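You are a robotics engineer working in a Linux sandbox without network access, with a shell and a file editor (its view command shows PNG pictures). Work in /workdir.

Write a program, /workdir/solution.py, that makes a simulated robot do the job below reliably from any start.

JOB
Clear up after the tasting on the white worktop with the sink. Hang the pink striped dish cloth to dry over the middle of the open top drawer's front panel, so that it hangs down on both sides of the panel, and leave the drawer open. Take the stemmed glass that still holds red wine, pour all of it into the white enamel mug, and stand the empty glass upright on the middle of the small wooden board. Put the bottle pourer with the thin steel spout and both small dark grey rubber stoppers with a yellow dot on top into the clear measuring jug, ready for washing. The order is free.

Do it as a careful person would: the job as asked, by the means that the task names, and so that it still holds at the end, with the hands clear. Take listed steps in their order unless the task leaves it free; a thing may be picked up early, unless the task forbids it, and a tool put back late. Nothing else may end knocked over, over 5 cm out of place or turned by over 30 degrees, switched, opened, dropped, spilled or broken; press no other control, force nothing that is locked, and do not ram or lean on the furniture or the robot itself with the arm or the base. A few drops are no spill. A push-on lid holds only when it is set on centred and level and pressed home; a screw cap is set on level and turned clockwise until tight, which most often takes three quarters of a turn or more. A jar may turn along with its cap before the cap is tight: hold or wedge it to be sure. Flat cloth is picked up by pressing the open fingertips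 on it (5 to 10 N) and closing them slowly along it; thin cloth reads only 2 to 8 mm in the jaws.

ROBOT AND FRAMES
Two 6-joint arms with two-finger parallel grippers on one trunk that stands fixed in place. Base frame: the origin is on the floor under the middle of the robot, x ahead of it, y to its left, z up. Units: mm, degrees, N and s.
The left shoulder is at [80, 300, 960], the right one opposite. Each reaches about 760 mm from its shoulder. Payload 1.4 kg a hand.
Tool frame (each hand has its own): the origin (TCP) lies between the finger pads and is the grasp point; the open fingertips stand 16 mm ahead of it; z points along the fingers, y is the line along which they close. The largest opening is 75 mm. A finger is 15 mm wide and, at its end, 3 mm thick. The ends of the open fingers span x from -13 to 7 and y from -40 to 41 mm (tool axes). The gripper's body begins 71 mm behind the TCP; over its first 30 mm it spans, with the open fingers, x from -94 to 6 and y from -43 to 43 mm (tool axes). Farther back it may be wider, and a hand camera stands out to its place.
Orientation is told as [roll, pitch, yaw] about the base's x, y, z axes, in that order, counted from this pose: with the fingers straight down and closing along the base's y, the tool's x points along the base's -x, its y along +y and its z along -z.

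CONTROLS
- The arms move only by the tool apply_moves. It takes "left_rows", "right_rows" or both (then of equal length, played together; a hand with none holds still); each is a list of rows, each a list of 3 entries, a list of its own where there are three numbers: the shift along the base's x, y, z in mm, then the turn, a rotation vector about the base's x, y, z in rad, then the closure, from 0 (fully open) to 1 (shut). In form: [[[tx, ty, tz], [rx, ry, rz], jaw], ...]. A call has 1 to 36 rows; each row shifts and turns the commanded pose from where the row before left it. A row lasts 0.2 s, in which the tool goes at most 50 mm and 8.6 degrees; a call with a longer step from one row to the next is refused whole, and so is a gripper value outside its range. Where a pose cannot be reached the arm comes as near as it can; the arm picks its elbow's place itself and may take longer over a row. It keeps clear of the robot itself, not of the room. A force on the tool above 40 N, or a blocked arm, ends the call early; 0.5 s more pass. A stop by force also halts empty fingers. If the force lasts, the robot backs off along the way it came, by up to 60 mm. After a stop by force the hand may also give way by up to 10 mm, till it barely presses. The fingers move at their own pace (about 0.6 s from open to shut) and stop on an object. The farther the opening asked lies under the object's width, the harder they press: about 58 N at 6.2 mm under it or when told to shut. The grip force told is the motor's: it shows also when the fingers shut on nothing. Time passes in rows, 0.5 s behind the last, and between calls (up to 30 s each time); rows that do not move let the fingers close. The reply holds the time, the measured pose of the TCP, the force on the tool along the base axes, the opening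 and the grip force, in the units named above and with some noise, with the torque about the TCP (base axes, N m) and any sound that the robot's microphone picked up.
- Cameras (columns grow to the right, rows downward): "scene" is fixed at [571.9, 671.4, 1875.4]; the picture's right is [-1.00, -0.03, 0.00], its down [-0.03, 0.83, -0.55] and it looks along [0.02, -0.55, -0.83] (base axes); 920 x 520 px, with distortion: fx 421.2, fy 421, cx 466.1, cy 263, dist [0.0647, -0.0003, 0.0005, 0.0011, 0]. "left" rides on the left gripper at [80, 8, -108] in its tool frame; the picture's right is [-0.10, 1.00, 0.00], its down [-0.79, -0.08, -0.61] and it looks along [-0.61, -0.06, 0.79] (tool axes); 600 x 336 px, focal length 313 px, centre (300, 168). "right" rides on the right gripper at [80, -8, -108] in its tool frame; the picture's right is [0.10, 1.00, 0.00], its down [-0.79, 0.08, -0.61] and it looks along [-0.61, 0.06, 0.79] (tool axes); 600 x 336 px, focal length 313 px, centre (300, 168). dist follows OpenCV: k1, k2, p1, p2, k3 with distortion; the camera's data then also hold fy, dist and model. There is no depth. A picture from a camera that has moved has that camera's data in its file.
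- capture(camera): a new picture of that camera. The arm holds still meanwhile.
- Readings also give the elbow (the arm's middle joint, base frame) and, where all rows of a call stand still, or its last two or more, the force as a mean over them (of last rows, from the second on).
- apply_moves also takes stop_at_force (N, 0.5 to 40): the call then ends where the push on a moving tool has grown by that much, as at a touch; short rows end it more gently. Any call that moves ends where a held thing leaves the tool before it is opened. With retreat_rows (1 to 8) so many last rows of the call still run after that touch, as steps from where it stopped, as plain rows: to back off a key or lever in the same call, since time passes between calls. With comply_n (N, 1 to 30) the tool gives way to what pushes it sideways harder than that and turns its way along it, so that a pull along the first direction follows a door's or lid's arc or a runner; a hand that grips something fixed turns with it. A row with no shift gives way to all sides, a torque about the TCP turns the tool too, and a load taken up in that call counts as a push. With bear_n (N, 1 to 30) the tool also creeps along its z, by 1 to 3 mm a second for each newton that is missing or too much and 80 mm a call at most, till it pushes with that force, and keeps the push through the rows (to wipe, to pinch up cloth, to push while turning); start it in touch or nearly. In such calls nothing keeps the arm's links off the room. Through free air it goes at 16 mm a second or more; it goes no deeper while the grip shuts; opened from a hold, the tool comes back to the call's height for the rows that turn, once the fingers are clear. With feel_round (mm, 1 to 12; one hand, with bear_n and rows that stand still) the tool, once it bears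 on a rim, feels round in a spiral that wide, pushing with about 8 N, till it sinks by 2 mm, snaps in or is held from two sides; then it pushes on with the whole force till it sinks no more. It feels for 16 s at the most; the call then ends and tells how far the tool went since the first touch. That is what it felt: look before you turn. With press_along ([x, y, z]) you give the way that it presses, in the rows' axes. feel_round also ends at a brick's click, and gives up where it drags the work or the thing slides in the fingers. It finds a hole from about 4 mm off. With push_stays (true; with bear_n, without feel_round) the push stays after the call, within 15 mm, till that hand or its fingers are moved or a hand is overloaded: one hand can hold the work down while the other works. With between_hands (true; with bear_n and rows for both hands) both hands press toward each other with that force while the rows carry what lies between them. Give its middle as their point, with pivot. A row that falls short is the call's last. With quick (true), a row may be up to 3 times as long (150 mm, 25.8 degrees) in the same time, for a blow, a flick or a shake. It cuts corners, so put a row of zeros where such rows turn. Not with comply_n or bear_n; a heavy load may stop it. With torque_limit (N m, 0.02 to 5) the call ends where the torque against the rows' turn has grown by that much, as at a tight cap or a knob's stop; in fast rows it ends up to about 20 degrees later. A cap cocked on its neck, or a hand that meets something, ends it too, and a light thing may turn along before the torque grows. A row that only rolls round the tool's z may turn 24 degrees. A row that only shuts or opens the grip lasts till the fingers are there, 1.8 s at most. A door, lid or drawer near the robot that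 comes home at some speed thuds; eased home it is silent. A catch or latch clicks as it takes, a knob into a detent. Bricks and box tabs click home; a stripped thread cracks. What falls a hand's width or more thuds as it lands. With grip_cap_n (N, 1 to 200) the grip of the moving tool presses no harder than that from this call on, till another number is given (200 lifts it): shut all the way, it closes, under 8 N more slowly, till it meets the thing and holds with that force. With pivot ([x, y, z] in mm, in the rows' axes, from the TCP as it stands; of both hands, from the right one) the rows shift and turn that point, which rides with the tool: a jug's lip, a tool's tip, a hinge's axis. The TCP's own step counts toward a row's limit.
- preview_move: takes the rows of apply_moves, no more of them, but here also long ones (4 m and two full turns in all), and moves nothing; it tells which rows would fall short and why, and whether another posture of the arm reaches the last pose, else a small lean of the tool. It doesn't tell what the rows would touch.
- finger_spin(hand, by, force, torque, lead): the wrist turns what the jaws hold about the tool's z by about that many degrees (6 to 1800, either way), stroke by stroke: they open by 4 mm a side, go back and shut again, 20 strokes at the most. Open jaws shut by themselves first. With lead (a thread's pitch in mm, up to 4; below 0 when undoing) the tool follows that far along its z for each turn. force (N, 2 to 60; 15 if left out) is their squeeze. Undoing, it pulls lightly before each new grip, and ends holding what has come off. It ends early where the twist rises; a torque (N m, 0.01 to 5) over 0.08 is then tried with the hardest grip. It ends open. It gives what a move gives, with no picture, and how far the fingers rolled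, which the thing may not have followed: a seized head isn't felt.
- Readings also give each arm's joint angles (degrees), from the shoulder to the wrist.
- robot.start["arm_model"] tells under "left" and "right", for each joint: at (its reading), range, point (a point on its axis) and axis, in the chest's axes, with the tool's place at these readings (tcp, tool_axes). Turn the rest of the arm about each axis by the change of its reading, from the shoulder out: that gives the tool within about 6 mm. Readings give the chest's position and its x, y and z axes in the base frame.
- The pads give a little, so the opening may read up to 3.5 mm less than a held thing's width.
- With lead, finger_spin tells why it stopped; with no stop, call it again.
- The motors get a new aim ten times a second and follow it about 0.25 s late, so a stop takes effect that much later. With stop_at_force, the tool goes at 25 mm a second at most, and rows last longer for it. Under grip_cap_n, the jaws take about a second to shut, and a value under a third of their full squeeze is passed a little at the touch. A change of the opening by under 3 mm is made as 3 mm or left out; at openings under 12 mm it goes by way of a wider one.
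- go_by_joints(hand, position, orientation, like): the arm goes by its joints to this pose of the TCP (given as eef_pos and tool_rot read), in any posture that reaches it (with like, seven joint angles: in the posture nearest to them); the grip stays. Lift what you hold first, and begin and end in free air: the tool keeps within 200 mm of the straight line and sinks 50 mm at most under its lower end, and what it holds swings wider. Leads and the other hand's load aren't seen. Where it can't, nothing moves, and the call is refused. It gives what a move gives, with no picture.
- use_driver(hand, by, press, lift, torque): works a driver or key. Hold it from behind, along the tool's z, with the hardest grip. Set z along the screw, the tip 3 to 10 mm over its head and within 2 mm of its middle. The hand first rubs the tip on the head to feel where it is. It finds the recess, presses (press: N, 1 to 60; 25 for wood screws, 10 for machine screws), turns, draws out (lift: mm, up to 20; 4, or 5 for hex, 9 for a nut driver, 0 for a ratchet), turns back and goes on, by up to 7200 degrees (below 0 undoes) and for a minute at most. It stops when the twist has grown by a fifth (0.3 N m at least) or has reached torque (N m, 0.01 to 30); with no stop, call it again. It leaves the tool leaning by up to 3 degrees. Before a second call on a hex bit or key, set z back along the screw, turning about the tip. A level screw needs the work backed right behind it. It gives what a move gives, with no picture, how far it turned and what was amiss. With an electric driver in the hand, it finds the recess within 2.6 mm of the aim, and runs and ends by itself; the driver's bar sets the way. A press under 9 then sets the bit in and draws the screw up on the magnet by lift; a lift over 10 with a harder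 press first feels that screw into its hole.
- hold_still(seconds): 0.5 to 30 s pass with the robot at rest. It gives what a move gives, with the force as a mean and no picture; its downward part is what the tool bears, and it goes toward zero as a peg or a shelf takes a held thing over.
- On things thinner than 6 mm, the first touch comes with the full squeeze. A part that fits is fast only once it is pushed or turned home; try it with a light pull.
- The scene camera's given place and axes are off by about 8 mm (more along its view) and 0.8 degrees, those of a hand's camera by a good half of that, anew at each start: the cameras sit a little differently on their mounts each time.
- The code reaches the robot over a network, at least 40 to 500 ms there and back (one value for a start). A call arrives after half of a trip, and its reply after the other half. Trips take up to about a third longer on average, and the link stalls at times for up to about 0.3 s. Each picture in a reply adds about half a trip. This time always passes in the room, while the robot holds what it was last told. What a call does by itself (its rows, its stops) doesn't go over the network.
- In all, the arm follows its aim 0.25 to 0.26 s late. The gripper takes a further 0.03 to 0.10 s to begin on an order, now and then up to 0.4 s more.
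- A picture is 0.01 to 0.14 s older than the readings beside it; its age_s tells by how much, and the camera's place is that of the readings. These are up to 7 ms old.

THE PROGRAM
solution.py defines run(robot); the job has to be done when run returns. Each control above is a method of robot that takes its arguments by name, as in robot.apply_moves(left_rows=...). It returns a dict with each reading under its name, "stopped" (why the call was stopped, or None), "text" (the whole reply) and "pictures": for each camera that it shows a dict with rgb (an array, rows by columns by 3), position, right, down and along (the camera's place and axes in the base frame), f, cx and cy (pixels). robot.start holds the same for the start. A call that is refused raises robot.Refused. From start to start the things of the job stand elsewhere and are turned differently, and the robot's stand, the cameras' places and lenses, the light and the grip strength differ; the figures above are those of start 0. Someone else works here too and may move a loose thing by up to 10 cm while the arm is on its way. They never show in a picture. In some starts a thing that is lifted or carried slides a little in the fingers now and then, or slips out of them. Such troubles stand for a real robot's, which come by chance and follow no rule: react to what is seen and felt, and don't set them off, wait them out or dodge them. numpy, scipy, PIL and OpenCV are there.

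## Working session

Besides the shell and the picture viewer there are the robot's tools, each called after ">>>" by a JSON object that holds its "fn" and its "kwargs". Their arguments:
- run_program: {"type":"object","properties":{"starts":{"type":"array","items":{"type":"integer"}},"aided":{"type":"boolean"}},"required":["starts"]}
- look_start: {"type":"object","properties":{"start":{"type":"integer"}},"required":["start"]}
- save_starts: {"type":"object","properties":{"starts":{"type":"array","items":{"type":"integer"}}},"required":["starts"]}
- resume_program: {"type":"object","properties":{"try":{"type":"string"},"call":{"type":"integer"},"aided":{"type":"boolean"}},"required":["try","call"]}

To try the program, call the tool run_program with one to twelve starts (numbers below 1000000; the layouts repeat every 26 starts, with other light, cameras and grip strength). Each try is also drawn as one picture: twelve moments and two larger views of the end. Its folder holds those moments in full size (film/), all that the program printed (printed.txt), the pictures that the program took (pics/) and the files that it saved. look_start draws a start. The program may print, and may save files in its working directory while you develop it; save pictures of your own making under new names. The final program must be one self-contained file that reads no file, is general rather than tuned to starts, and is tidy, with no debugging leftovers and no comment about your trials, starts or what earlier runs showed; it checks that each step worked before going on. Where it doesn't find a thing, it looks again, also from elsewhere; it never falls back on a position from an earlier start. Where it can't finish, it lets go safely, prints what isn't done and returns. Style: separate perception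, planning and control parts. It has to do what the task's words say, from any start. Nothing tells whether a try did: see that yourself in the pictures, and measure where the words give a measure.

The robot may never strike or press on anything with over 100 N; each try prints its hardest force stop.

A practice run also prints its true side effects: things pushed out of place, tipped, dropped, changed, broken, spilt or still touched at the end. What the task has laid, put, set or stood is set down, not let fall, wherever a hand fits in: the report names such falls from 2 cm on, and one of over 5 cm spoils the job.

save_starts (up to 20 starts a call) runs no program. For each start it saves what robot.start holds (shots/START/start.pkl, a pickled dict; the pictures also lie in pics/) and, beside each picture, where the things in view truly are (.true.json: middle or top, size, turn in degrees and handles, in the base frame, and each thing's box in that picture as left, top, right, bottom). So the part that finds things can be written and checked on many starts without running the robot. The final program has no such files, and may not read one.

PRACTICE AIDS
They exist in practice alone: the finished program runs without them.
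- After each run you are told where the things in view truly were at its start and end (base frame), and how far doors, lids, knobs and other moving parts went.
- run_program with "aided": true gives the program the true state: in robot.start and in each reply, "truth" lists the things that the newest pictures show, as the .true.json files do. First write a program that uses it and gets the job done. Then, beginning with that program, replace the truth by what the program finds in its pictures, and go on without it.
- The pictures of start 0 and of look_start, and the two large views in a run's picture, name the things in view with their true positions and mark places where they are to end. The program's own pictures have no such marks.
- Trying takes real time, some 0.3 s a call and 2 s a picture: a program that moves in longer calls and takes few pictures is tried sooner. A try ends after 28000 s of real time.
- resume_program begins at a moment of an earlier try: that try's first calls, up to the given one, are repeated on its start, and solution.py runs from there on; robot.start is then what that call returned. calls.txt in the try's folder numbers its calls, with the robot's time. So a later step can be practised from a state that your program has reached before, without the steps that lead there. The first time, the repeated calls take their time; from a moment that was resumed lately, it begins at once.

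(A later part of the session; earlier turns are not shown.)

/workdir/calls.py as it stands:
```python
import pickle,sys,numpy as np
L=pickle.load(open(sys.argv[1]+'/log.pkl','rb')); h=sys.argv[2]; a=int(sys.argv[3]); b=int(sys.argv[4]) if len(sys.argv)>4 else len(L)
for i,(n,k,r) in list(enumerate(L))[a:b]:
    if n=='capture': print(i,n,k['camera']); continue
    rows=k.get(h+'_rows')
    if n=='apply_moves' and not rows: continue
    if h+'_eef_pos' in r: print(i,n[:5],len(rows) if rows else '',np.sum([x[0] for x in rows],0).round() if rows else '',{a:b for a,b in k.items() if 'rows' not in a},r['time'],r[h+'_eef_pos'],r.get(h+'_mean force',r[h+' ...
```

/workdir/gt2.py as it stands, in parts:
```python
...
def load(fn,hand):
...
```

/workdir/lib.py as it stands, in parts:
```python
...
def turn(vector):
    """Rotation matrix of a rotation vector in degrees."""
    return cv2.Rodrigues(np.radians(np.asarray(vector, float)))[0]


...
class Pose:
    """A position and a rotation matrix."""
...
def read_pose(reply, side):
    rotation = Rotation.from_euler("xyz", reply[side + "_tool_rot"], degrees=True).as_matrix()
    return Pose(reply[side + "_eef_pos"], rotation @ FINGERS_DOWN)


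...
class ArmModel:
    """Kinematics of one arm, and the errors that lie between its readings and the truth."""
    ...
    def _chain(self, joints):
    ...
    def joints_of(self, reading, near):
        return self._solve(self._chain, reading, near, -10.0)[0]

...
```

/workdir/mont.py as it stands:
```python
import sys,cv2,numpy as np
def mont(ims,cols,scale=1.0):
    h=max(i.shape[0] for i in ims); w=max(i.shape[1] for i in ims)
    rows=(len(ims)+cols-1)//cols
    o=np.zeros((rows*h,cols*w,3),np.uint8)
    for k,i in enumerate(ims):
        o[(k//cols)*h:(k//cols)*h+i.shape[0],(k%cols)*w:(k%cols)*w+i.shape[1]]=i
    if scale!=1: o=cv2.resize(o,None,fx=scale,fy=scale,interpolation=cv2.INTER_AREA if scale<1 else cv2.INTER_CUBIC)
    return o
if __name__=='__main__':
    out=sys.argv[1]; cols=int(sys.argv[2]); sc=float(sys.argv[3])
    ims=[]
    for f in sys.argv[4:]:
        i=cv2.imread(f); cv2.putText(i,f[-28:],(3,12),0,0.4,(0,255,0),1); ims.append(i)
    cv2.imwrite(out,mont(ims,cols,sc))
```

>>> {"fn": "run_program", "kwargs": {"starts": [202,203,204,205,214,219], "aided": true}}

```text
start 202: the program ran to its end; ended at 382 s after 198 calls; force stops 0; side effects: measuring jug tipped; vacuum stopper on the floor; vacuum stopper on the floor; measuring jug was pushed out of place; measuring jug was dropped, not set down; picture: runs/012_start202/film.png
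truly, at the start (base frame, mm): dish cloth middle [721.0, -199.0, 911.0], its own corners [[563.0, -354.0, 907.0], [865.0, -357.0, 911.0], [873.0, -53.0, 911.0], [571.0, -51.0, 910.0]], 100% lying open; used tasting glass middle [650.0, 200.0, 986.0], turned 0.0 degrees; enamel mug middle [785.0, 190.0, 950.0], turned 0.0 degrees; wooden box lid middle [728.0, 38.0, 915.0], turned -179.0 degrees; vacuum stopper middle [610.0, 280.0, 927.0], turned 0.0 degrees; measuring jug middle [626.0, 475.0, 984.0], turned 90.0 degrees; vacuum stopper middle [610.0, 340.0, 927.0], turned 0.0 degrees; bottle pourer middle [687.0, 310.0, 948.0], turned 0.0 degrees; top drawer middle [674.0, -209.0, 787.0], slid to 150.0 (shut 0.0, open 475.0); opened wine bottle middle [355.0, -665.0, 1030.0], turned 180.0 degrees; opened wine bottle middle [245.0, -665.0, 1030.0], turned 180.0 degrees
truly, at the end (base frame, mm): dish cloth middle [463.0, -215.0, 820.0], its own corners [[426.0, -339.0, 717.0], [517.0, -313.0, 769.0], [528.0, -174.0, 768.0], [434.0, -145.0, 767.0]], 27% lying open; used tasting glass middle [723.0, 37.0, 996.0], turned -12.0 degrees; enamel mug middle [785.0, 190.0, 950.0], turned 0.0 degrees; wooden box lid middle [728.0, 38.0, 915.0], turned -179.0 degrees; bottle pourer middle [635.0, 465.0, 945.0], turned 15.0 degrees; top drawer middle [674.0, -209.0, 787.0], slid to 150.0 (shut 0.0, open 475.0)
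truly, parts that move: top drawer slides from 0 (shut) to 475 (open) mm: 150 at the start, 150 to 150 on the way, 150 at the end; kettle switch turns from 0 (shut) to 14 (open) degrees: 0 at the start, 0 to 0 on the way, 0 at the end; spray bottle trigger turns from 0 (shut) to 20 (open) degrees: -0 at the start, -0 to -0 on the way, -0 at the end; tap spout turns from 0 (shut) to 60 (open) degrees: 0 at the start, 0 to 0 on the way, 0 at the end
576.0 [ 473.3 -210.7  878. ] glass[649. 198. 910.]0.15 mug[767. 187. 910.]0.13 board[727.  37. 910.]0.40 stopper[610. 337. 910.]0.41 stopper[610. 278. 910.]0.39 pourer[687. 308. 910.]0.28 jug[629. 457. 910.]0.21 [ 625.7  457.3 1056. ]
  #40 set_opening 2.2 err [ 1.4 -1.9  2.9]
  #45 set_opening 60.2 err [ 0.7 -1.8  0.1]
  #48 hanging_cloth (182.0, -16.0)
  #51 sight glass [ 0.7  0.7 -2.2] 0.27
  #53 sight glass [ 1.5  1.3 -3.7] 0.26
  #55 set_opening 61.8 err [ 0.3 -0.6  0.3]
  #69 watch mug[771. 189. 910.]0.08
  #73 watch mug[771. 189. 910.]0.08
  #99 watch board[727.  37. 910.]0.40
  #103 set_opening 74.9 err [-0.6 -0.6 -1.8]
jug[627. 458. 910.]0.18 mug[767. 189. 910.]0.16 board[728.  38. 910.]0.41 stopper[609. 338. 910.]0.35 stopper[609. 279. 910.]0.35 pourer[685. 309. 910.]0.25 [ 626.8  458.  1056. ]
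  #132 sight stopper [ 0.3 -0.6  0.5] 0.36
  #138 set_opening 24.3 err [1.9 1.4 1. ]
  [note] 146 heard: thud
  #147 set_opening 40.6 err [-0.3 -0.1  3.3]
  #154 sight stopper [ 0.2 -0.5 -1.2] 0.34
  #156 set_opening 25.9 err [ 2.  -0.   1.8]
  #170 set_opening 41.0 err [-0.9 -0.6 -7.9]
  [note] 172 heard: thud, thud, thud
  #176 sight pourer [ 0.3 -0.1  1.7] 0.29
  #183 set_opening 31.0 err [-0.7  0.4 -1.9]
  [note] 194 heard: thud
  #195 set_opening 41.0 err [ 0.   1.1 -0.1]

start 203: the program ran to its end; ended at 358 s after 185 calls; force stops 0; side effects: none; picture: runs/012_start203/film.png
truly, at the start (base frame, mm): dish cloth middle [721.0, -249.0, 911.0], its own corners [[563.0, -404.0, 907.0], [865.0, -407.0, 911.0], [873.0, -103.0, 911.0], [571.0, -101.0, 910.0]], 100% lying open; used tasting glass middle [650.0, 150.0, 986.0], turned 0.0 degrees; enamel mug middle [785.0, 140.0, 950.0], turned 0.0 degrees; wooden box lid middle [663.0, -25.0, 915.0], turned -10.0 degrees; vacuum stopper middle [610.0, 230.0, 927.0], turned 0.0 degrees; measuring jug middle [626.0, 425.0, 984.0], turned 90.0 degrees; vacuum stopper middle [610.0, 290.0, 927.0], turned 0.0 degrees; bottle pourer middle [687.0, 260.0, 948.0], turned 0.0 degrees; top drawer middle [674.0, -259.0, 787.0], slid to 150.0 (shut 0.0, open 475.0); opened wine bottle middle [355.0, -715.0, 1030.0], turned 180.0 degrees
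truly, at the end (base frame, mm): dish cloth middle [460.0, -260.0, 817.0], its own corners [[427.0, -398.0, 719.0], [513.0, -354.0, 769.0], [528.0, -213.0, 768.0], [413.0, -135.0, 749.0]], 26% lying open; used tasting glass middle [662.0, -25.0, 996.0], turned -14.0 degrees; enamel mug middle [785.0, 140.0, 950.0], turned 0.0 degrees; wooden box lid middle [663.0, -25.0, 915.0], turned -10.0 degrees; vacuum stopper middle [638.0, 420.0, 936.0], turned 9.0 degrees; measuring jug middle [626.0, 425.0, 984.0], turned 90.0 degrees; vacuum stopper middle [599.0, 408.0, 930.0], turned -60.0 degrees; bottle pourer middle [621.0, 446.0, 976.0], turned 45.0 degrees; top drawer middle [674.0, -259.0, 787.0], slid to 150.0 (shut 0.0, open 475.0)
truly, parts that move: top drawer slides from 0 (shut) to 475 (open) mm: 150 at the start, 150 to 150 on the way, 150 at the end; kettle switch turns from 0 (shut) to 14 (open) degrees: 0 at the start, 0 to 0 on the way, 0 at the end; spray bottle trigger turns from 0 (shut) to 20 (open) degrees: -0 at the start, -0 to -0 on the way, -0 at the end; tap spout turns from 0 (shut) to 60 (open) degrees: 0 at the start, 0 to 0 on the way, 0 at the end
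578.0 [ 471.3 -258.   878. ] glass[650. 152. 910.]0.16 mug[767. 140. 910.]0.14 board[665. -25. 910.]0.43 stopper[610. 291. 910.]0.35 stopper[610. 231. 910.]0.37 pourer[687. 261. 910.]0.28 jug[630. 410. 910.]0.22 [ 632.9  413.5 1055.9]
  #40 set_opening 2.2 err [ 3.3 -1.3  3.6]
  #45 set_opening 60.2 err [-0.8 -0.6 -1.5]
  #48 hanging_cloth (170.0, -6.0)
  #51 sight glass [-0.2 -1.1 -0.7] 0.28
  #53 sight glass [ 0.3 -0.5 -1.7] 0.20
  #55 set_opening 62.1 err [-0.3  0.4  0.3]
  #66 watch mug[771. 142. 910.]0.13
  #69 watch mug[771. 142. 910.]0.13
  #89 watch board[665. -25. 910.]0.43
  #93 set_opening 75.0 err [-2.   0.1  3. ]
jug[627. 411. 910.]0.23 mug[767. 142. 910.]0.19 board[665. -23. 910.]0.42 stopper[610. 232. 910.]0.37 stopper[610. 291. 910.]0.37 pourer[686. 262. 910.]0.27 [ 624.1  410.7 1056. ]
  #120 sight stopper [ 0.1 -1.7 -0.1] 0.37
  #127 set_opening 24.0 err [-0.4 -0.1 -1.7]
  [note] 133 heard: thud
  #134 set_opening 40.6 err [-0.7  0.5  3.3]
  #141 sight stopper [ 0.3 -1.  -1.2] 0.33
  #144 set_opening 24.5 err [3.2 0.6 1.1]
  #152 set_opening 40.7 err [ 0.9  0.6 -6.1]
  #164 sight pourer [ 0.1 -0.6  0.5] 0.25
  #166 set_opening 30.5 err [ -2.3  -0.6 -10.5]
  #182 set_opening 41.4 err [-0.   0.7  7.5]

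start 204: the program ran to its end; ended at 333 s after 171 calls; force stops 0; side effects: none; picture: runs/012_start204/film.png
truly, at the start (base frame, mm): dish cloth middle [721.0, -199.0, 911.0], its own corners [[563.0, -354.0, 907.0], [865.0, -357.0, 911.0], [873.0, -53.0, 911.0], [571.0, -51.0, 910.0]], 100% lying open; used tasting glass middle [650.0, 200.0, 986.0], turned 0.0 degrees; enamel mug middle [785.0, 190.0, 950.0], turned 0.0 degrees; wooden box lid middle [658.0, 42.0, 915.0], turned 91.0 degrees; measuring jug middle [626.0, 475.0, 984.0], turned 90.0 degrees; vacuum stopper middle [610.0, 340.0, 927.0], turned 0.0 degrees; bottle pourer middle [687.0, 310.0, 948.0], turned 0.0 degrees; top drawer middle [674.0, -209.0, 787.0], slid to 150.0 (shut 0.0, open 475.0); opened wine bottle middle [355.0, -665.0, 1030.0], turned 180.0 degrees; opened wine bottle middle [245.0, -665.0, 1030.0], turned 180.0 degrees
truly, at the end (base frame, mm): dish cloth middle [462.0, -221.0, 818.0], its own corners [[416.0, -356.0, 744.0], [532.0, -268.0, 768.0], [535.0, -159.0, 768.0], [420.0, -94.0, 738.0]], 25% lying open; used tasting glass middle [657.0, 41.0, 996.0], turned -14.0 degrees; enamel mug middle [785.0, 190.0, 950.0], turned 0.0 degrees; wooden box lid middle [658.0, 42.0, 915.0], turned 91.0 degrees; vacuum stopper middle [607.0, 477.0, 930.0], turned 74.0 degrees; measuring jug middle [625.0, 475.0, 984.0], turned 90.0 degrees; vacuum stopper middle [635.0, 434.0, 932.0], turned 51.0 degrees; bottle pourer middle [639.0, 465.0, 951.0], turned 15.0 degrees; top drawer middle [674.0, -209.0, 787.0], slid to 150.0 (shut 0.0, open 475.0)
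truly, parts that move: top drawer slides from 0 (shut) to 475 (open) mm: 150 at the start, 150 to 150 on the way, 150 at the end; kettle switch turns from 0 (shut) to 14 (open) degrees: 0 at the start, 0 to 0 on the way, 0 at the end; spray bottle trigger turns from 0 (shut) to 20 (open) degrees: -0 at the start, -0 to -0 on the way, -0 at the end; tap spout turns from 0 (shut) to 60 (open) degrees: 0 at the start, 0 to 0 on the way, 0 at the end
578.0 [ 473.3 -210.   878. ] glass[651. 202. 910.]0.15 mug[769. 191. 910.]0.13 board[660.  43. 910.]0.42 stopper[611. 342. 910.]0.40 stopper[611. 282. 910.]0.35 pourer[687. 312. 910.]0.26 jug[630. 461. 910.]0.21 [ 624.1  461.  1055.9]
  #40 set_opening 1.9 err [ 2.7 -0.9  3.8]
  #45 set_opening 60.0 err [-0.1 -2.8 -1.6]
  #48 hanging_cloth (158.0, -14.0)
  #51 sight glass [ 0.  -1.1 -1.2] 0.28
  #53 sight glass [ 0.4 -1.  -2.3] 0.28
  #55 set_opening 61.9 err [-1.3 -0.8  0. ]
  #67 watch mug[772. 193. 910.]0.11
  #69 watch mug[772. 193. 910.]0.11
  #91 watch board[660.  43. 910.]0.42
  #95 set_opening 74.9 err [-1.2 -0.6  1.1]
jug[627. 462. 910.]0.20 glass[666.  41. 910.]0.07 mug[767. 193. 910.]0.19 board[661.  45. 910.]0.43 stopper[609. 342. 910.]0.36 stopper[609. 283. 910.]0.34 pourer[687. 313. 910.]0.27 [ 624.1  461.7 1056. ]
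  #116 sight stopper [ 0.2 -2.2 -0.7] 0.36
  #119 set_opening 25.5 err [ 2.8 -0.3  0.8]
  #126 set_opening 40.7 err [  0.    0.2 -10.9]
  #132 sight stopper [ 1.  -1.9 -1.9] 0.44
  #135 set_opening 23.9 err [ 2.5 -0.5  1.3]
  #149 set_opening 40.7 err [  0.7   0.3 -11.2]
  #155 sight pourer [-0.1 -2.8 -0.2] 0.29
  #157 set_opening 30.8 err [-0.9 -0.3 -3.3]
  [note] 167 heard: thud
  #168 set_opening 41.0 err [ 1.1  0.8 -5.7]

start 205: the program ran to its end; ended at 205 s after 108 calls; force stops 0; side effects: none; picture: runs/012_start205/film.png
truly, at the start (base frame, mm): dish cloth middle [721.0, -199.0, 911.0], its own corners [[563.0, -354.0, 907.0], [865.0, -357.0, 911.0], [873.0, -53.0, 911.0], [571.0, -51.0, 910.0]], 100% lying open; used tasting glass middle [650.0, 200.0, 986.0], turned 0.0 degrees; enamel mug middle [785.0, 190.0, 950.0], turned 0.0 degrees; wooden box lid middle [636.0, 53.0, 915.0], turned -74.0 degrees; vacuum stopper middle [610.0, 280.0, 927.0], turned 0.0 degrees; measuring jug middle [626.0, 475.0, 984.0], turned 90.0 degrees; vacuum stopper middle [610.0, 340.0, 927.0], turned 0.0 degrees; bottle pourer middle [687.0, 310.0, 948.0], turned 0.0 degrees; top drawer middle [674.0, -209.0, 787.0], slid to 150.0 (shut 0.0, open 475.0); opened wine bottle middle [355.0, -665.0, 1030.0], turned 180.0 degrees; opened wine bottle middle [245.0, -665.0, 1030.0], turned 180.0 degrees
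truly, at the end (base frame, mm): dish cloth middle [460.0, -215.0, 816.0], its own corners [[418.0, -337.0, 718.0], [499.0, -310.0, 770.0], [533.0, -140.0, 768.0], [417.0, -88.0, 735.0]], 27% lying open; used tasting glass middle [636.0, 47.0, 996.0], turned -23.0 degrees; enamel mug middle [785.0, 190.0, 950.0], turned 0.0 degrees; wooden box lid middle [636.0, 53.0, 915.0], turned -74.0 degrees; vacuum stopper middle [632.0, 203.0, 927.0], turned 11.0 degrees; measuring jug middle [626.0, 475.0, 984.0], turned 90.0 degrees; vacuum stopper middle [610.0, 340.0, 927.0], turned 0.0 degrees; bottle pourer middle [687.0, 310.0, 948.0], turned 0.0 degrees; top drawer middle [674.0, -209.0, 787.0], slid to 150.0 (shut 0.0, open 475.0)
truly, parts that move: top drawer slides from 0 (shut) to 475 (open) mm: 150 at the start, 150 to 150 on the way, 150 at the end; kettle switch turns from 0 (shut) to 14 (open) degrees: 0 at the start, 0 to 0 on the way, 0 at the end; spray bottle trigger turns from 0 (shut) to 20 (open) degrees: -0 at the start, -0 to -0 on the way, -0 at the end; tap spout turns from 0 (shut) to 60 (open) degrees: 0 at the start, 0 to 0 on the way, 0 at the end; tap lever turns from 0 (shut) to 40 (open) degrees: 0 at the start, 0 to 0 on the way, 0 at the end
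577.0 [ 471.7 -212.7  878. ] glass[650. 199. 910.]0.19 mug[768. 189. 910.]0.15 board[635.  52. 910.]0.42 stopper[610. 339. 910.]0.42 stopper[610. 280. 910.]0.38 pourer[686. 310. 910.]0.28 jug[628. 459. 910.]0.22 [ 625.1  458.9 1056. ]
  #40 set_opening 2.2 err [ 1.2 -1.   3.9]
  #45 set_opening 59.8 err [ 0.2 -0.9  0.1]
  #48 hanging_cloth (178.0, -2.0)
  #51 sight glass [ 0.4 -1.  -2.3] 0.30
  #53 sight glass [ 0.4 -0.5 -1.7] 0.29
  #55 set_opening 61.8 err [-0.3 -0.3 -0.3]
  #62 watch mug[768. 189. 910.]0.15
  #86 watch board[635.  52. 910.]0.42
  #90 set_opening 75.0 err [ 1.7 -1.   6.1]
jug[627. 460. 910.]0.21 glass[652.  36. 910.]0.08 mug[768. 191. 910.]0.23 board[636.  53. 910.]0.41 stopper[609. 281. 910.]0.37 stopper[609. 341. 910.]0.37 pourer[686. 311. 910.]0.27 [ 626.6  460.  1056. ]
  #109 sight stopper [ 1.8 -3.4  3. ] 0.00
FAILED the stopper is no longer where it was found

start 214: the program ran to its end; ended at 354 s after 178 calls; force stops 0; side effects: none; picture: runs/012_start214/film.png
truly, at the start (base frame, mm): dish cloth middle [721.0, -249.0, 911.0], its own corners [[563.0, -404.0, 907.0], [865.0, -407.0, 911.0], [873.0, -103.0, 911.0], [571.0, -101.0, 910.0]], 100% lying open; used tasting glass middle [650.0, 150.0, 986.0], turned 0.0 degrees; enamel mug middle [785.0, 140.0, 950.0], turned 0.0 degrees; wooden box lid middle [691.0, -4.0, 915.0], turned -142.0 degrees; vacuum stopper middle [610.0, 230.0, 927.0], turned 0.0 degrees; measuring jug middle [626.0, 425.0, 984.0], turned 90.0 degrees; vacuum stopper middle [610.0, 290.0, 927.0], turned 0.0 degrees; bottle pourer middle [687.0, 260.0, 948.0], turned 0.0 degrees; top drawer middle [674.0, -259.0, 787.0], slid to 150.0 (shut 0.0, open 475.0); opened wine bottle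 middle [355.0, -715.0, 1030.0], turned 180.0 degrees
truly, at the end (base frame, mm): dish cloth middle [461.0, -263.0, 823.0], its own corners [[429.0, -397.0, 728.0], [529.0, -335.0, 768.0], [537.0, -205.0, 768.0], [432.0, -228.0, 770.0]], 28% lying open; used tasting glass middle [691.0, -7.0, 996.0], turned -12.0 degrees; enamel mug middle [785.0, 140.0, 950.0], turned 0.0 degrees; wooden box lid middle [691.0, -4.0, 915.0], turned -142.0 degrees; vacuum stopper middle [616.0, 405.0, 931.0], turned -27.0 degrees; measuring jug middle [626.0, 425.0, 984.0], turned 90.0 degrees; vacuum stopper middle [642.0, 434.0, 932.0], turned -124.0 degrees; bottle pourer middle [639.0, 387.0, 951.0], turned -12.0 degrees; top drawer middle [674.0, -259.0, 787.0], slid to 150.0 (shut 0.0, open 475.0)
truly, parts that move: top drawer slides from 0 (shut) to 475 (open) mm: 150 at the start, 150 to 150 on the way, 150 at the end; kettle switch turns from 0 (shut) to 14 (open) degrees: 0 at the start, 0 to 0 on the way, 0 at the end; second drawer slides from 0 (shut) to 475 (open) mm: 0 at the start, 0 to 0 on the way, 0 at the end; spray bottle trigger turns from 0 (shut) to 20 (open) degrees: -0 at the start, -0 to -0 on the way, -0 at the end; tap spout turns from 0 (shut) to 60 (open) degrees: 0 at the start, 0 to 0 on the way, 0 at the end
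577.0 [ 471.  -259.3  878. ] glass[650. 151. 910.]0.14 mug[766. 140. 910.]0.16 board[692.  -4. 910.]0.43 stopper[610. 291. 910.]0.38 stopper[610. 231. 910.]0.35 pourer[686. 261. 910.]0.28 jug[630. 411. 910.]0.22 [ 626.6  411.3 1056. ]
  #44 set_opening 2.1 err [ 2.7 -1.2  4.5]
  #49 set_opening 59.9 err [ 0.1 -1.  -0.6]
  #52 hanging_cloth (186.0, -20.0)
  #55 sight glass [-0.3 -1.1 -0.1] 0.25
  #57 sight glass [ 0.4 -0.5 -2.3] 0.24
  #59 set_opening 62.4 err [ 0.2 -0.5  0.1]
  #71 watch mug[773. 146. 910.]0.12
  #73 watch mug[773. 146. 910.]0.12
  #96 watch board[692.  -4. 910.]0.43
  #100 set_opening 75.0 err [-0.3 -0.7  1.9]
jug[628. 412. 910.]0.20 glass[723.  50. 910.]0.07 mug[768. 142. 910.]0.21 board[690.  -5. 910.]0.43 stopper[609. 292. 910.]0.35 stopper[609. 232. 910.]0.30 pourer[687. 262. 910.]0.27 [ 622.2  409.4 1055.8]
  #119 sight stopper [ 0.1 -1.1 -0.1] 0.37
  #122 set_opening 25.5 err [2.1 0.8 1.2]
  #130 set_opening 41.0 err [ 0.3  1.3 -1. ]
  #136 sight stopper [-0.2 -1.5 -1. ] 0.19
  #139 set_opening 26.3 err [ 4.1 -0.1  4.1]
  #151 set_opening 41.1 err [-0.8 -0.4  0.5]
  #159 sight pourer [0.7 2.2 1.2] 0.27
  #166 set_opening 30.8 err [ 2.9 -1.2 19.1]
  #175 set_opening 40.8 err [ 0.2  0.4 -0.6]

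start 219: the program ran to its end; ended at 430 s after 192 calls; force stops 0; side effects: none; picture: runs/012_start219/film.png
truly, at the start (base frame, mm): dish cloth middle [721.0, -249.0, 911.0], its own corners [[563.0, -404.0, 907.0], [865.0, -407.0, 911.0], [873.0, -103.0, 911.0], [571.0, -101.0, 910.0]], 100% lying open; used tasting glass middle [650.0, 150.0, 986.0], turned 0.0 degrees; enamel mug middle [785.0, 140.0, 950.0], turned 0.0 degrees; wooden box lid middle [663.0, -12.0, 915.0], turned -26.0 degrees; vacuum stopper middle [610.0, 230.0, 927.0], turned 0.0 degrees; measuring jug middle [626.0, 425.0, 984.0], turned 90.0 degrees; vacuum stopper middle [610.0, 290.0, 927.0], turned 0.0 degrees; bottle pourer middle [687.0, 260.0, 948.0], turned 0.0 degrees; top drawer middle [674.0, -259.0, 787.0], slid to 150.0 (shut 0.0, open 475.0); opened wine bottle middle [355.0, -715.0, 1030.0], turned 180.0 degrees
truly, at the end (base frame, mm): dish cloth middle [464.0, -262.0, 822.0], its own corners [[425.0, -397.0, 728.0], [533.0, -349.0, 768.0], [525.0, -212.0, 768.0], [433.0, -198.0, 768.0]], 28% lying open; used tasting glass middle [661.0, -9.0, 996.0], turned -18.0 degrees; enamel mug middle [785.0, 140.0, 950.0], turned 0.0 degrees; wooden box lid middle [663.0, -12.0, 915.0], turned -26.0 degrees; vacuum stopper middle [614.0, 425.0, 931.0], turned 69.0 degrees; measuring jug middle [626.0, 425.0, 984.0], turned 90.0 degrees; vacuum stopper middle [618.0, 392.0, 931.0], turned 128.0 degrees; bottle pourer middle [646.0, 414.0, 952.0], turned 16.0 degrees; top drawer middle [674.0, -259.0, 787.0], slid to 150.0 (shut 0.0, open 475.0)
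truly, parts that move: top drawer slides from 0 (shut) to 475 (open) mm: 150 at the start, 150 to 150 on the way, 150 at the end; kettle switch turns from 0 (shut) to 14 (open) degrees: 0 at the start, 0 to 0 on the way, 0 at the end; second drawer slides from 0 (shut) to 475 (open) mm: 0 at the start, 0 to 0 on the way, 0 at the end; spray bottle trigger turns from 0 (shut) to 20 (open) degrees: -0 at the start, -0 to -0 on the way, -0 at the end; tap spout turns from 0 (shut) to 60 (open) degrees: 0 at the start, 0 to 0 on the way, 0 at the end
577.0 [ 471.7 -261.3  878. ] glass[650. 149. 910.]0.14 mug[765. 139. 910.]0.15 board[664. -11. 910.]0.41 stopper[610. 289. 910.]0.37 stopper[610. 229. 910.]0.37 pourer[686. 259. 910.]0.28 jug[630. 410. 910.]0.20 [ 623.8  407.4 1055.8]
  #40 set_opening 1.9 err [ 5.1 -0.6  1.4]
  #45 set_opening 60.2 err [ 0.7 -2.3  0. ]
  #48 hanging_cloth (182.0, -20.0)
  #53 sight glass [ 0.4  0.1 -2.2] 0.25
  #56 sight glass [ 1.   0.7 -3.3] 0.19
  #58 set_opening 62.4 err [-0.5  1.3  1.2]
  #70 watch mug[771. 141. 910.]0.11
  #76 watch mug[775. 142. 910.]0.11
  #78 watch mug[775. 142. 910.]0.11
  #99 watch board[664. -11. 910.]0.41
  #103 set_opening 74.7 err [-1.1 -0.7  3.4]
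jug[628. 410. 910.]0.19 mug[767. 141. 910.]0.20 board[664. -11. 910.]0.40 stopper[608. 229. 910.]0.30 stopper[608. 289. 910.]0.30 pourer[684. 259. 910.]0.22 [ 621.8  406.5 1055.8]
  #132 sight stopper [0.1 1.7 0.7] 0.30
  #134 set_opening 25.9 err [1.2 0.4 1.8]
  [note] 145 heard: thud
  #146 set_opening 41.0 err [-0.3  0.4  2.1]
  #154 sight stopper [-0.   0.7 -0.4] 0.21
  #158 set_opening 25.1 err [ 0.1  1.4 -1.4]
  #169 set_opening 40.8 err [ 0.9  0.  -0. ]
  #176 sight pourer [1.  0.9 2.2] 0.26
  #178 set_opening 31.0 err [-1.8 -0.3 -3.7]
  #189 set_opening 41.0 err [0.3 0.2 3. ]
```

```bash
cd /workdir; python3 calls.py runs/012_start202 left 138 175 | cut -c1-150; ls runs/012_start202/film; cd runs/012_start202/pics; ls *left.png | tail -9 | tr '\n' ' '; python3 ../../../mont.py ../../../v/a.png 3 0.7 $(ls *left.png | tail -9)
```

```text
138 apply 7 [-18.  -5.  29.] {} 269.1 [598.7, 278.2, 950.6] [5.4, -0.1, 0.8] 23.7 15.5 
139 apply 14 [-77. 151. 114.] {} 272.9 [518.1, 427.1, 1069.9] [-5.7, -2.0, -4.1] 23.7 16.2 
140 capture left
141 apply 10 [115.  32.  17.] {} 276.9 [631.2, 459.0, 1091.8] [-4.7, -0.4, -0.5] 23.7 15.7 
142 apply 2 [-1. -2. -6.] {} 277.9 [632.0, 458.5, 1080.2] [-1.2, -0.2, 0.5] 23.7 16.5 
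143 apply 2 [-4. -2. 17.] {} 279.1 [628.5, 456.9, 1089.1] [-5.7, -0.3, -4.6] 23.7 16.5 
144 apply 9 [  6.   2. -51.] {} 281.6 [634.7, 458.9, 1043.3] [8.8, 2.5, 2.7] 23.7 16.4 
145 apply 7 [  2.   1. -19.] {} 283.9 [635.9, 459.7, 1032.8] [-5.4, -2.3, -1.0] 23.7 16.4 
146 apply 4 [0. 0. 0.] {} 285.6 [636.5, 459.3, 1030.2] [-1.48, 0.02, -0.13] 40.6 0.1 
147 hold_   {'seconds': 0.5} 286.8 [636.5, 459.3, 1030.1] [2.16, 1.02, 0.82] 40.6 0.0 
148 apply 10 [-8. -2. 66.] {} 289.5 [629.4, 457.9, 1086.5] [-5.2, -0.9, -5.7] 40.6 0.1 
149 apply 10 [-190.  -21.  -33.] {} 292.3 [440.1, 435.7, 1051.5] [-1.3, -0.7, -3.6] 74.9 0.1 
150 capture left
151 apply 11 [ 143. -118. -117.] {} 296.5 [579.3, 319.9, 943.8] [-4.3, 1.6, -0.2] 50.9 0.1 
152 apply 2 [1. 0. 5.] {} 297.6 [581.6, 319.7, 947.1] [-4.0, 0.7, -0.1] 50.9 0.1 
153 capture left
154 apply 9 [ 32.  23. -28.] {} 300.5 [612.1, 339.5, 922.9] [-4.1, -0.4, 0.6] 50.9 0.1 
155 apply 3 [0. 0. 0.] {'grip_cap_n': 20} 303.0 [614.2, 340.3, 923.6] [-3.55, -0.21, 0.3] 25.9 10.6 
156 apply 7 [-16. -11.  31.] {} 305.3 [603.0, 332.1, 947.4] [5.6, -0.6, -0.1] 24.0 16.7 
157 apply 12 [-81.  97. 117.] {} 308.7 [518.6, 425.5, 1071.1] [-5.1, -1.4, -5.0] 24.0 16.0 
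158 capture left
159 apply 10 [115.  32.  17.] {} 312.5 [633.2, 459.8, 1087.4] [4.9, 2.0, 3.0] 24.0 16.5 
160 apply 2 [-6. -3. 11.] {} 313.7 [627.7, 457.8, 1096.8] [-12.3, -4.2, -8.1] 24.0 16.3 
161 apply 2 [  4.   0. -16.] {} 314.8 [632.3, 456.6, 1087.5] [8.6, 2.5, 5.5] 24.0 15.7 
162 apply 9 [  4.   1. -43.] {} 317.3 [635.9, 458.2, 1029.8] [5.9, 1.9, 1.2] 24.0 15.9 
163 apply 2 [-2.  1. 23.] {} 318.4 [632.5, 458.0, 1072.9] [-12.8, -3.1, -7.1] 24.0 16.1 
164 apply 2 [  0.   0. -42.] {} 319.7 [631.3, 458.3, 1004.8] [7.3, 1.3, 0.8] 24.0 15.9 
165 apply 3 [ 1. -0. 49.] {} 321.0 [636.6, 460.4, 1066.2] [4.5, 1.7, 1.6] 24.0 15.9 
166 apply 2 [ -2.  -2. -21.] {} 322.1 [633.2, 458.3, 1052.6] [-10.5, -3.5, -4.8] 24.0 16.7 
167 apply 2 [  2.   1. -15.] {} 323.3 [635.1, 459.3, 1030.4] [5.8, 1.4, 0.1] 24.0 16.2 
168 apply 7 [  1.   1. -17.] {} 325.4 [635.7, 458.7, 1018.8] [-2.9, 0.1, -0.2] 24.0 16.5 
169 apply 4 [0. 0. 0.] {} 327.1 [635.7, 458.8, 1019.3] [-4.79, -1.28, -0.83] 41.0 0.1 
170 hold_   {'seconds': 0.5} 328.3 [636.7, 459.0, 1023.4] [-4.07, -1.18, -0.47] 41.0 0.0 
171 apply 10 [-6. -1. 70.] {} 331.1 [631.1, 457.3, 1075.5] [-2.1, -1.7, -2.2] 41.0 0.0 
172 apply 10 [-190.  -21.  -26.] {} 333.9 [441.6, 434.0, 1048.0] [-1.9, -1.1, -3.6] 74.9 0.0 
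173 capture left
174 apply 18 [ 215. -127. -109.] {} 339.4 [655.5, 310.1, 958.5] [-1.7, 0.2, 0.7] 50.9 0.1 
00_0s.png
01_20s.png
02_56s.png
03_74s.png
04_96s.png
05_125s.png
06_149s.png
07_189s.png
08_222s.png
09_269s.png
10_334s.png
11_382s.png
160_left.png 170_left.png 181_left.png 184_left.png 190_left.png 206_left.png 209_left.png 220_left.png 234_left.png 
```

View /workdir/v/a.png

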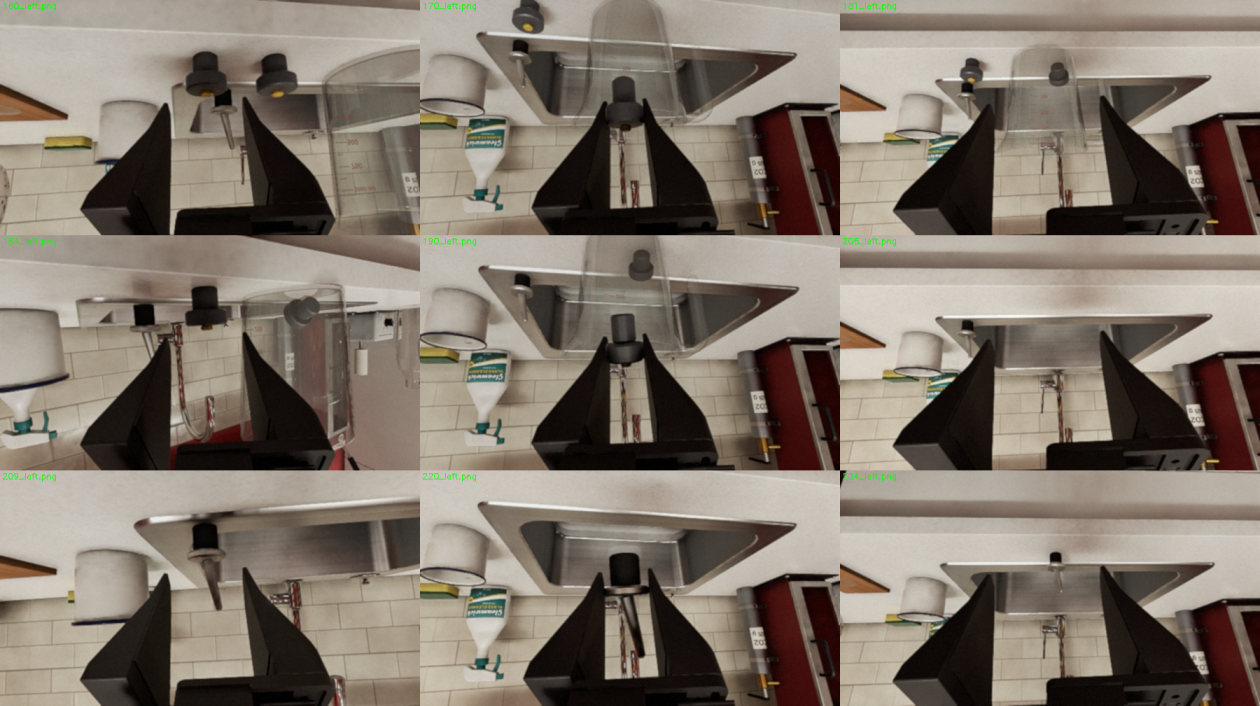

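```bash
cd /workdir && cat > lagq.py <<'E'
from ds import *
def aims(run,side):
    L=pickle.load(open(run+'/log.pkl','rb')); A=ArmModel(L[0][2],side); aim=read_pose(L[0][2],side); qa=A.home.copy(); out=[]
    for i,(n,k,r) in enumerate(L):
        if i==0 or n=='capture': continue
        rows=k.get(side+'_rows') if n=='apply_moves' else None
        path=[]
        for row in rows or []:
            aim=Pose(aim.position+row[0],turn(np.degrees(row[1]))@aim.rotation); qa=A.joints_of(aim,qa); path.append(qa)
        rd=read_pose(r,side); q=A.joints_of(rd,np.array(r[side+'_joint angles'])[A.JOINTS])
        if r.get('stopped') or any('out of reach' in x for x in r): aim=rd; qa=q
        if rows or n=='hold_still': out.append(dict(i=i,path=np.array(path),qa=qa.copy(),q=q,aim=aim,rd=rd,t=r['time'],w=r[side+'_width'],n=n))
    return L,A,out
if __name__=='__main__':
    np.set_printoptions(precision=2,suppress=True,linewidth=200,sign=' ',floatmode='fixed')
    L,A,O=aims(sys.argv[1],sys.argv[2]); p=None
    for o in O:
        if int(sys.argv[3])<=o['i']<=int(sys.argv[4]) and p:
            print(o['i'],'%2d'%len(o['path']),'q',o['q'][1:4].round(1),'daim',(o['qa']-p['qa'])[1:4],'dq',(o['q']-p['q'])[1:4],'lag',(o['q']-o['qa'])[1:4],'dz %.1f'%(o['rd'].position-o['aim'].position)[2])
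        p=o
E
python3 lagq.py runs/012_start202 left 139 172
```

```text
139 14 q [ 31.00  46.90  69.60] daim [ -5.46 -19.74  28.51] dq [ -6.66 -19.03  29.04] lag [-0.42  1.13 -0.84] dz -1.6
141 10 q [ 45.40  28.50  53.00] daim [ 14.23 -17.06 -17.78] dq [ 14.39 -18.46 -16.55] lag [-0.26 -0.27  0.39] dz 3.3
142  2 q [ 46.20  28.80  53.30] daim [-0.24  1.27  0.01] dq [ 0.83  0.39  0.24] lag [ 0.81 -1.15  0.62] dz -2.1
143  2 q [ 44.30  30.70  52.60] daim [-1.87  0.36 -0.23] dq [-1.90  1.81 -0.71] lag [ 0.77  0.30  0.14] dz -10.1
144  9 q [ 52.30  23.40  57.70] daim [ 7.85 -6.16  4.85] dq [ 7.97 -7.28  5.15] lag [ 0.89 -0.82  0.45] dz -4.8
145  7 q [ 55.10  19.80  59.80] daim [ 5.56 -7.56  4.44] dq [ 2.81 -3.63  2.13] lag [-1.86  3.12 -1.86] dz 3.7
146  4 q [ 55.10  20.20  59.50] daim [ 0.00  0.00  0.00] dq [ 0.03  0.49 -0.32] lag [-1.83  3.60 -2.18] dz 1.1
147  0 q [ 55.00  20.40  59.40] daim [ 0.00  0.00  0.00] dq [-0.09  0.21 -0.12] lag [-1.92  3.81 -2.29] dz 1.0
148 10 q [ 43.50  32.90  50.90] daim [-12.86  13.36  -9.04] dq [-11.49  12.45  -8.53] lag [-0.55  2.91 -1.79] dz -9.0
149 10 q [ 11.40  78.40  59.50] daim [-33.18  46.67   8.14] dq [-32.14  45.48   8.61] lag [ 0.49  1.72 -1.32] dz -11.3
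151 11 q [ 26.40  93.40  13.40] daim [ 15.82  16.27 -47.68] dq [ 15.05  15.06 -46.13] lag [-0.27  0.52  0.23] dz -1.9
152  2 q [ 26.40  93.10  13.10] daim [-0.35 -0.27  0.08] dq [-0.06 -0.33 -0.25] lag [ 0.02  0.46 -0.11] dz -3.3
154  9 q [ 34.10  87.00  10.60] daim [ 8.06 -5.92 -3.14] dq [ 7.73 -6.09 -2.52] lag [-0.31  0.29  0.51] dz 0.2
155  3 q [ 34.40  86.60  10.50] daim [ 0.00  0.00  0.00] dq [ 0.26 -0.43 -0.13] lag [-0.05 -0.15  0.39] dz 0.9
156  7 q [ 30.50  87.20  13.90] daim [-5.19  0.95  4.51] dq [-3.91  0.61  3.43] lag [ 1.23 -0.48 -0.69] dz -6.4
157 12 q [ 30.90  46.80  69.60] daim [  2.32 -41.98  55.91] dq [  0.44 -40.38  55.68] lag [-0.64  1.12 -0.91] dz 0.4
159 10 q [ 47.80  24.50  55.20] daim [ 14.12 -16.95 -17.85] dq [ 16.91 -22.32 -14.33] lag [ 2.15 -4.26  2.60] dz -0.6
160  2 q [ 42.30  33.50  50.30] daim [-3.63  4.71 -2.20] dq [-5.57  9.01 -4.98] lag [ 0.21  0.04 -0.17] dz -1.9
161  2 q [ 46.30  27.30  53.90] daim [ 4.11 -5.03  3.25] dq [ 4.07 -6.20  3.65] lag [ 0.17 -1.13  0.23] dz 5.1
162  9 q [ 54.30  21.90  58.80] daim [ 6.60 -5.36  4.28] dq [ 7.96 -5.43  4.92] lag [ 1.54 -1.19  0.86] dz -10.0
163  2 q [ 46.30  30.10  52.70] daim [-3.44  2.51 -1.94] dq [-8.04  8.22 -6.08] lag [-3.06  4.52 -3.28] dz 9.7
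164  2 q [ 57.10  20.40  61.50] daim [ 6.71 -6.04  5.05] dq [10.81 -9.64  8.70] lag [ 1.04  0.91  0.38] dz -16.9
165  3 q [ 52.40  19.30  58.50] daim [-6.14  3.79 -4.49] dq [-4.66 -1.19 -2.91] lag [ 2.53 -4.07  1.95] dz -4.4
166  2 q [ 49.00  28.20  54.80] daim [-0.47  4.44 -1.16] dq [-3.41  8.92 -3.79] lag [-0.42  0.41 -0.67] dz 3.2
167  2 q [ 54.60  21.10  59.40] daim [ 3.99 -5.08  3.07] dq [ 5.57 -7.06  4.61] lag [ 1.16 -1.56  0.87] dz -3.9
168  7 q [ 55.60  21.30  59.50] daim [ 5.00 -6.78  3.98] dq [ 0.99  0.21  0.12] lag [-2.85  5.44 -3.00] dz 1.9
169  4 q [ 56.10  20.20  60.10] daim [ 0.00  0.00  0.00] dq [ 0.50 -1.11  0.62] lag [-2.35  4.32 -2.38] dz 2.4
170  0 q [ 55.60  20.40  59.60] daim [ 0.00  0.00  0.00] dq [-0.42  0.21 -0.51] lag [-2.77  4.54 -2.89] dz 6.5
171 10 q [ 45.90  30.20  53.00] daim [-12.93  13.00  -8.95] dq [-9.75  9.71 -6.62] lag [ 0.41  1.25 -0.56] dz -10.9
172 10 q [ 12.00  78.30  59.50] daim [-33.94  47.26   7.67] dq [-33.93  48.13   6.57] lag [ 0.42  2.13 -1.67] dz -12.7
```

```bash
cd /workdir && cat > e13.py <<'E'
from lagq import *
np.set_printoptions(precision=1,suppress=True,linewidth=200,sign=' ',floatmode='fixed')
for run,a,b in (('runs/012_start214',156,175),('runs/012_start202',159,171)):
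    L,A,O=aims(run,'left'); print(A.limits.T)
    for o in O:
        if a<=o['i']<=b:
            r=L[o['i']][2]
            print(o['i'],'%2d'%len(o['path']),'told',np.array(r['left_joint angles'])[A.JOINTS][1:4],'ik',o['q'][1:4],'aimq',o['qa'][1:4],'read',o['rd'].position,'lag',o['rd'].position-o['aim'].position,o['w'])
E
python3 e13.py
```

```text
[[-148.0  -88.0    2.0  -88.0    2.0 -118.0]
 [ 173.0  118.0  175.0   88.0  178.0  118.0]]
156  2 told [ 50.1  41.1  45.8] ik [ 50.1  41.1  45.8] aimq [ 50.6  40.7  46.1] read [ 659.0  260.4  978.2] lag [-0.7 -2.5  2.3] 51.4
157  2 told [ 50.1  40.6  46.2] ik [ 50.0  40.8  46.1] aimq [ 49.0  41.4  45.7] read [ 658.9  261.8  981.1] lag [ 0.2 -2.5 -6.6] 51.4
159  9 told [ 62.0  25.6  49.2] ik [ 62.1  25.5  49.2] aimq [ 63.0  24.0  49.8] read [ 687.0  264.0  948.8] lag [-1.4 -2.0  1.7] 51.4
160  2 told [ 63.8  23.4  50.1] ik [ 63.8  23.4  50.0] aimq [ 63.6  22.8  50.2] read [ 688.4  262.4  942.0] lag [-1.1  0.1 -6.2] 51.4
161  2 told [ 62.2  21.6  51.1] ik [ 62.3  21.3  51.3] aimq [ 61.4  24.1  49.6] read [ 688.6  261.5  969.1] lag [ 0.1  0.2  5.1] 51.4
162  2 told [ 63.7  24.0  49.2] ik [ 63.7  24.0  49.2] aimq [ 62.2  27.1  47.7] read [ 689.8  260.9  940.9] lag [ 1.4 -0.6  0.7] 51.4
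163  2 told [ 62.7  24.8  50.0] ik [ 62.7  24.9  50.0] aimq [ 60.7  27.3  48.3] read [ 685.4  262.7  944.5] lag [-0.6  0.2 -9.3] 51.4
164  2 told [ 62.7  21.2  50.9] ik [ 62.7  21.4  50.8] aimq [ 60.6  26.1  47.7] read [ 690.0  260.7  965.8] lag [-0.7 -0.0  2.0] 51.4
165  3 told [ 62.0  22.0  50.2] ik [ 61.9  22.3  50.1] aimq [ 60.6  26.1  47.7] read [ 690.7  260.4  969.6] lag [-0.0 -0.3  5.8] 30.8
166  7 told [ 55.1  32.0  48.3] ik [ 55.0  32.2  48.2] aimq [ 54.3  33.0  48.2] read [ 674.3  261.9  981.6] lag [ 1.9 -0.2 -2.4] 30.8
167 23 told [ 30.7  42.5  75.2] ik [ 30.7  42.4  75.2] aimq [ 30.8  43.0  74.9] read [  512.0   388.2  1087.7] lag [-0.1 -1.8  2.9] 30.8
169 14 told [ 35.1  43.6  46.6] ik [ 35.0  43.8  46.5] aimq [ 34.0  44.2  45.5] read [  620.3   409.8  1108.2] lag [ 0.4 -1.6 -9.7] 30.8
170  2 told [ 34.8  43.4  45.9] ik [ 34.8  43.4  45.9] aimq [ 34.0  43.5  45.2] read [  621.9   409.8  1114.2] lag [ 0.8 -1.8 -9.4] 30.8
171 10 told [ 40.1  42.0  47.2] ik [ 40.1  42.1  47.1] aimq [ 41.5  40.4  47.7] read [  631.6   412.4  1069.1] lag [-3.3 -1.9  4.6] 30.8
172  2 told [ 41.5  40.5  47.9] ik [ 41.5  40.6  47.8] aimq [ 42.8  39.1  48.6] read [  634.4   412.5  1062.8] lag [-2.0 -1.4  4.7] 30.8
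173  8 told [ 45.4  37.1  50.3] ik [ 45.4  37.2  50.2] aimq [ 46.2  36.6  50.1] read [  638.4   413.5  1040.7] lag [-2.5 -1.3  3.8] 30.8
174  4 told [ 45.5  37.0  50.3] ik [ 45.5  37.0  50.4] aimq [ 46.2  36.6  50.1] read [  638.4   413.6  1041.0] lag [-2.5 -1.2  4.1] 40.8
175  0 told [ 45.5  37.0  50.3] ik [ 45.5  37.0  50.4] aimq [ 46.2  36.6  50.1] read [  638.4   413.6  1041.0] lag [-2.5 -1.2  4.1] 40.8
[[-148.0  -88.0    2.0  -88.0    2.0 -118.0]
 [ 173.0  118.0  175.0   88.0  178.0  118.0]]
159 10 told [ 48.4  23.4  55.8] ik [ 47.8  24.5  55.2] aimq [ 45.7  28.8  52.6] read [  633.2   459.8  1087.4] lag [ 0.5 -0.1 -0.6] 24.0
160  2 told [ 42.5  33.1  50.5] ik [ 42.3  33.5  50.3] aimq [ 42.1  33.5  50.4] read [  627.7   457.8  1096.8] lag [ 0.6  1.4 -1.9] 24.0
161  2 told [ 46.9  26.2  54.5] ik [ 46.3  27.3  53.9] aimq [ 46.2  28.4  53.7] read [  632.3   456.6  1087.5] lag [ 0.8 -0.1  5.1] 24.0
162  9 told [ 55.3  19.8  59.9] ik [ 54.3  21.9  58.8] aimq [ 52.8  23.1  58.0] read [  635.9   458.2  1029.8] lag [  0.7   0.3 -10.0] 24.0
163  2 told [ 46.7  29.2  53.2] ik [ 46.3  30.1  52.7] aimq [ 49.3  25.6  56.0] read [  632.5   458.0  1072.9] lag [-0.3 -0.9  9.7] 24.0
164  2 told [ 57.4  19.8  61.7] ik [ 57.1  20.4  61.5] aimq [ 56.0  19.5  61.1] read [  631.3   458.3  1004.8] lag [ -1.7  -1.0 -16.9] 24.0
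165  3 told [ 52.6  18.9  58.7] ik [ 52.4  19.3  58.5] aimq [ 49.9  23.3  56.6] read [  636.6   460.4  1066.2] lag [ 2.1  1.3 -4.4] 24.0
166  2 told [ 49.2  27.8  55.0] ik [ 49.0  28.2  54.8] aimq [ 49.4  27.8  55.4] read [  633.2   458.3  1052.6] lag [ 0.7  1.3  3.2] 24.0
167  2 told [ 54.9  20.5  59.7] ik [ 54.6  21.1  59.4] aimq [ 53.4  22.7  58.5] read [  635.1   459.3  1030.4] lag [ 0.3  1.4 -3.9] 24.0
168  7 told [ 56.7  19.1  60.6] ik [ 55.6  21.3  59.5] aimq [ 58.4  15.9  62.5] read [  635.7   458.7  1018.8] lag [-0.4  0.2  1.9] 24.0
169  4 told [ 57.2  18.0  61.2] ik [ 56.1  20.2  60.1] aimq [ 58.4  15.9  62.5] read [  635.7   458.8  1019.3] lag [-0.4  0.3  2.4] 41.0
170  0 told [ 57.2  17.3  61.2] ik [ 55.6  20.4  59.6] aimq [ 58.4  15.9  62.5] read [  636.7   459.0  1023.4] lag [ 0.6  0.5  6.5] 41.0
171 10 told [ 46.1  29.8  53.1] ik [ 45.9  30.2  53.0] aimq [ 45.5  28.9  53.5] read [  631.1   457.3  1075.5] lag [  1.3   0.2 -10.9] 41.0
```

```bash
cd /workdir && cat > e14.py <<'E'
from lagq import *
np.set_printoptions(precision=2,suppress=True,linewidth=200,sign=' ',floatmode='fixed')
allr=[]
for run in sorted(glob.glob('runs/012_*')+glob.glob('runs/011_*')):
    L,A,O=aims(run,'left'); rows=[]; p=None
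    for o in O:
        P=o['path']
        if p is not None and len(P)>=7 and not 45<o['w']<70 or (p is not None and len(P)>=7 and 48<o['w']<55):
            full=np.vstack([p['qa'],P]); m=full[-1]-full[-5]   # last 3 moving rows
            way=np.clip(m/0.6,-1,1)
            pose,piv,ax=A._chain(o['q']); J=np.radians(np.cross(ax,pose.position-piv))  # mm/deg
            lag=o['rd'].position-o['aim'].position
            r=np.hypot(*(o['rd'].position-A.pivots[0])[:2])
            v=np.linalg.norm((full[-2]-full[-5])@J)/3; vz=((full[-2]-full[-5])@J)[2]/3
            rows.append((o['i'],lag[2],*(-J[1:4,2]*way[1:4]),r/500,vz,o['q'][2]))
        p=o
    R=np.array(rows); X=np.c_[R[:,2:5],R[:,5],R[:,6]]
    c=np.linalg.lstsq(X,R[:,1],rcond=None)[0]; res=R[:,1]-X@c
    print(run[-3:],len(R),'b2 b3 b4 sag vz',c,'rms %.1f max %.1f raw %.1f'%(res.std(),abs(res).max(),R[:,1].std()))
    allr.append(R)
R=np.vstack(allr); X=np.c_[R[:,2:5],R[:,5],R[:,6]]
c=np.linalg.lstsq(X,R[:,1],rcond=None)[0]; res=R[:,1]-X@c; print(c,res.std(),np.percentile(abs(res),[50,90,99]))
for lo,hi in((0,25),(25,35),(35,50),(50,80),(80,170)):
    m=(R[:,7]>=lo)&(R[:,7]<hi); print(lo,hi,m.sum(),'mean %.1f sd %.1f'%(res[m].mean(),res[m].std()))
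E
python3 e14.py
```

```text
200 36 b2 b3 b4 sag vz [ 0.75  0.38  0.35 -3.14 -0.15] rms 2.0 max 5.9 raw 5.5
201 36 b2 b3 b4 sag vz [ 0.58  0.33  0.39 -1.32 -0.17] rms 2.3 max 7.2 raw 4.9
202 43 b2 b3 b4 sag vz [ 0.74  0.33 -0.23 -3.26  0.11] rms 3.9 max 10.3 raw 5.8
203 43 b2 b3 b4 sag vz [ 0.70  0.39  0.43 -1.49 -0.17] rms 1.3 max 5.3 raw 4.7
204 39 b2 b3 b4 sag vz [ 0.68  0.41  0.43 -1.64 -0.10] rms 2.0 max 6.1 raw 4.7
205 13 b2 b3 b4 sag vz [ 0.56  0.41  0.47 -0.22 -0.09] rms 0.5 max 1.1 raw 3.2
214 39 b2 b3 b4 sag vz [ 0.75  0.50  0.74 -1.72 -0.09] rms 1.8 max 4.5 raw 5.1
219 43 b2 b3 b4 sag vz [ 0.69  0.35  0.58 -1.64 -0.11] rms 2.2 max 6.3 raw 5.1
[ 0.69  0.38  0.40 -1.96 -0.09] 2.6060731890793076 [ 1.19  3.79  9.64]
0 25 11 mean -3.0 sd 4.4
25 35 42 mean 0.5 sd 3.4
35 50 62 mean -0.4 sd 2.6
50 80 73 mean -0.4 sd 2.4
80 170 104 mean 0.8 sd 1.6
```

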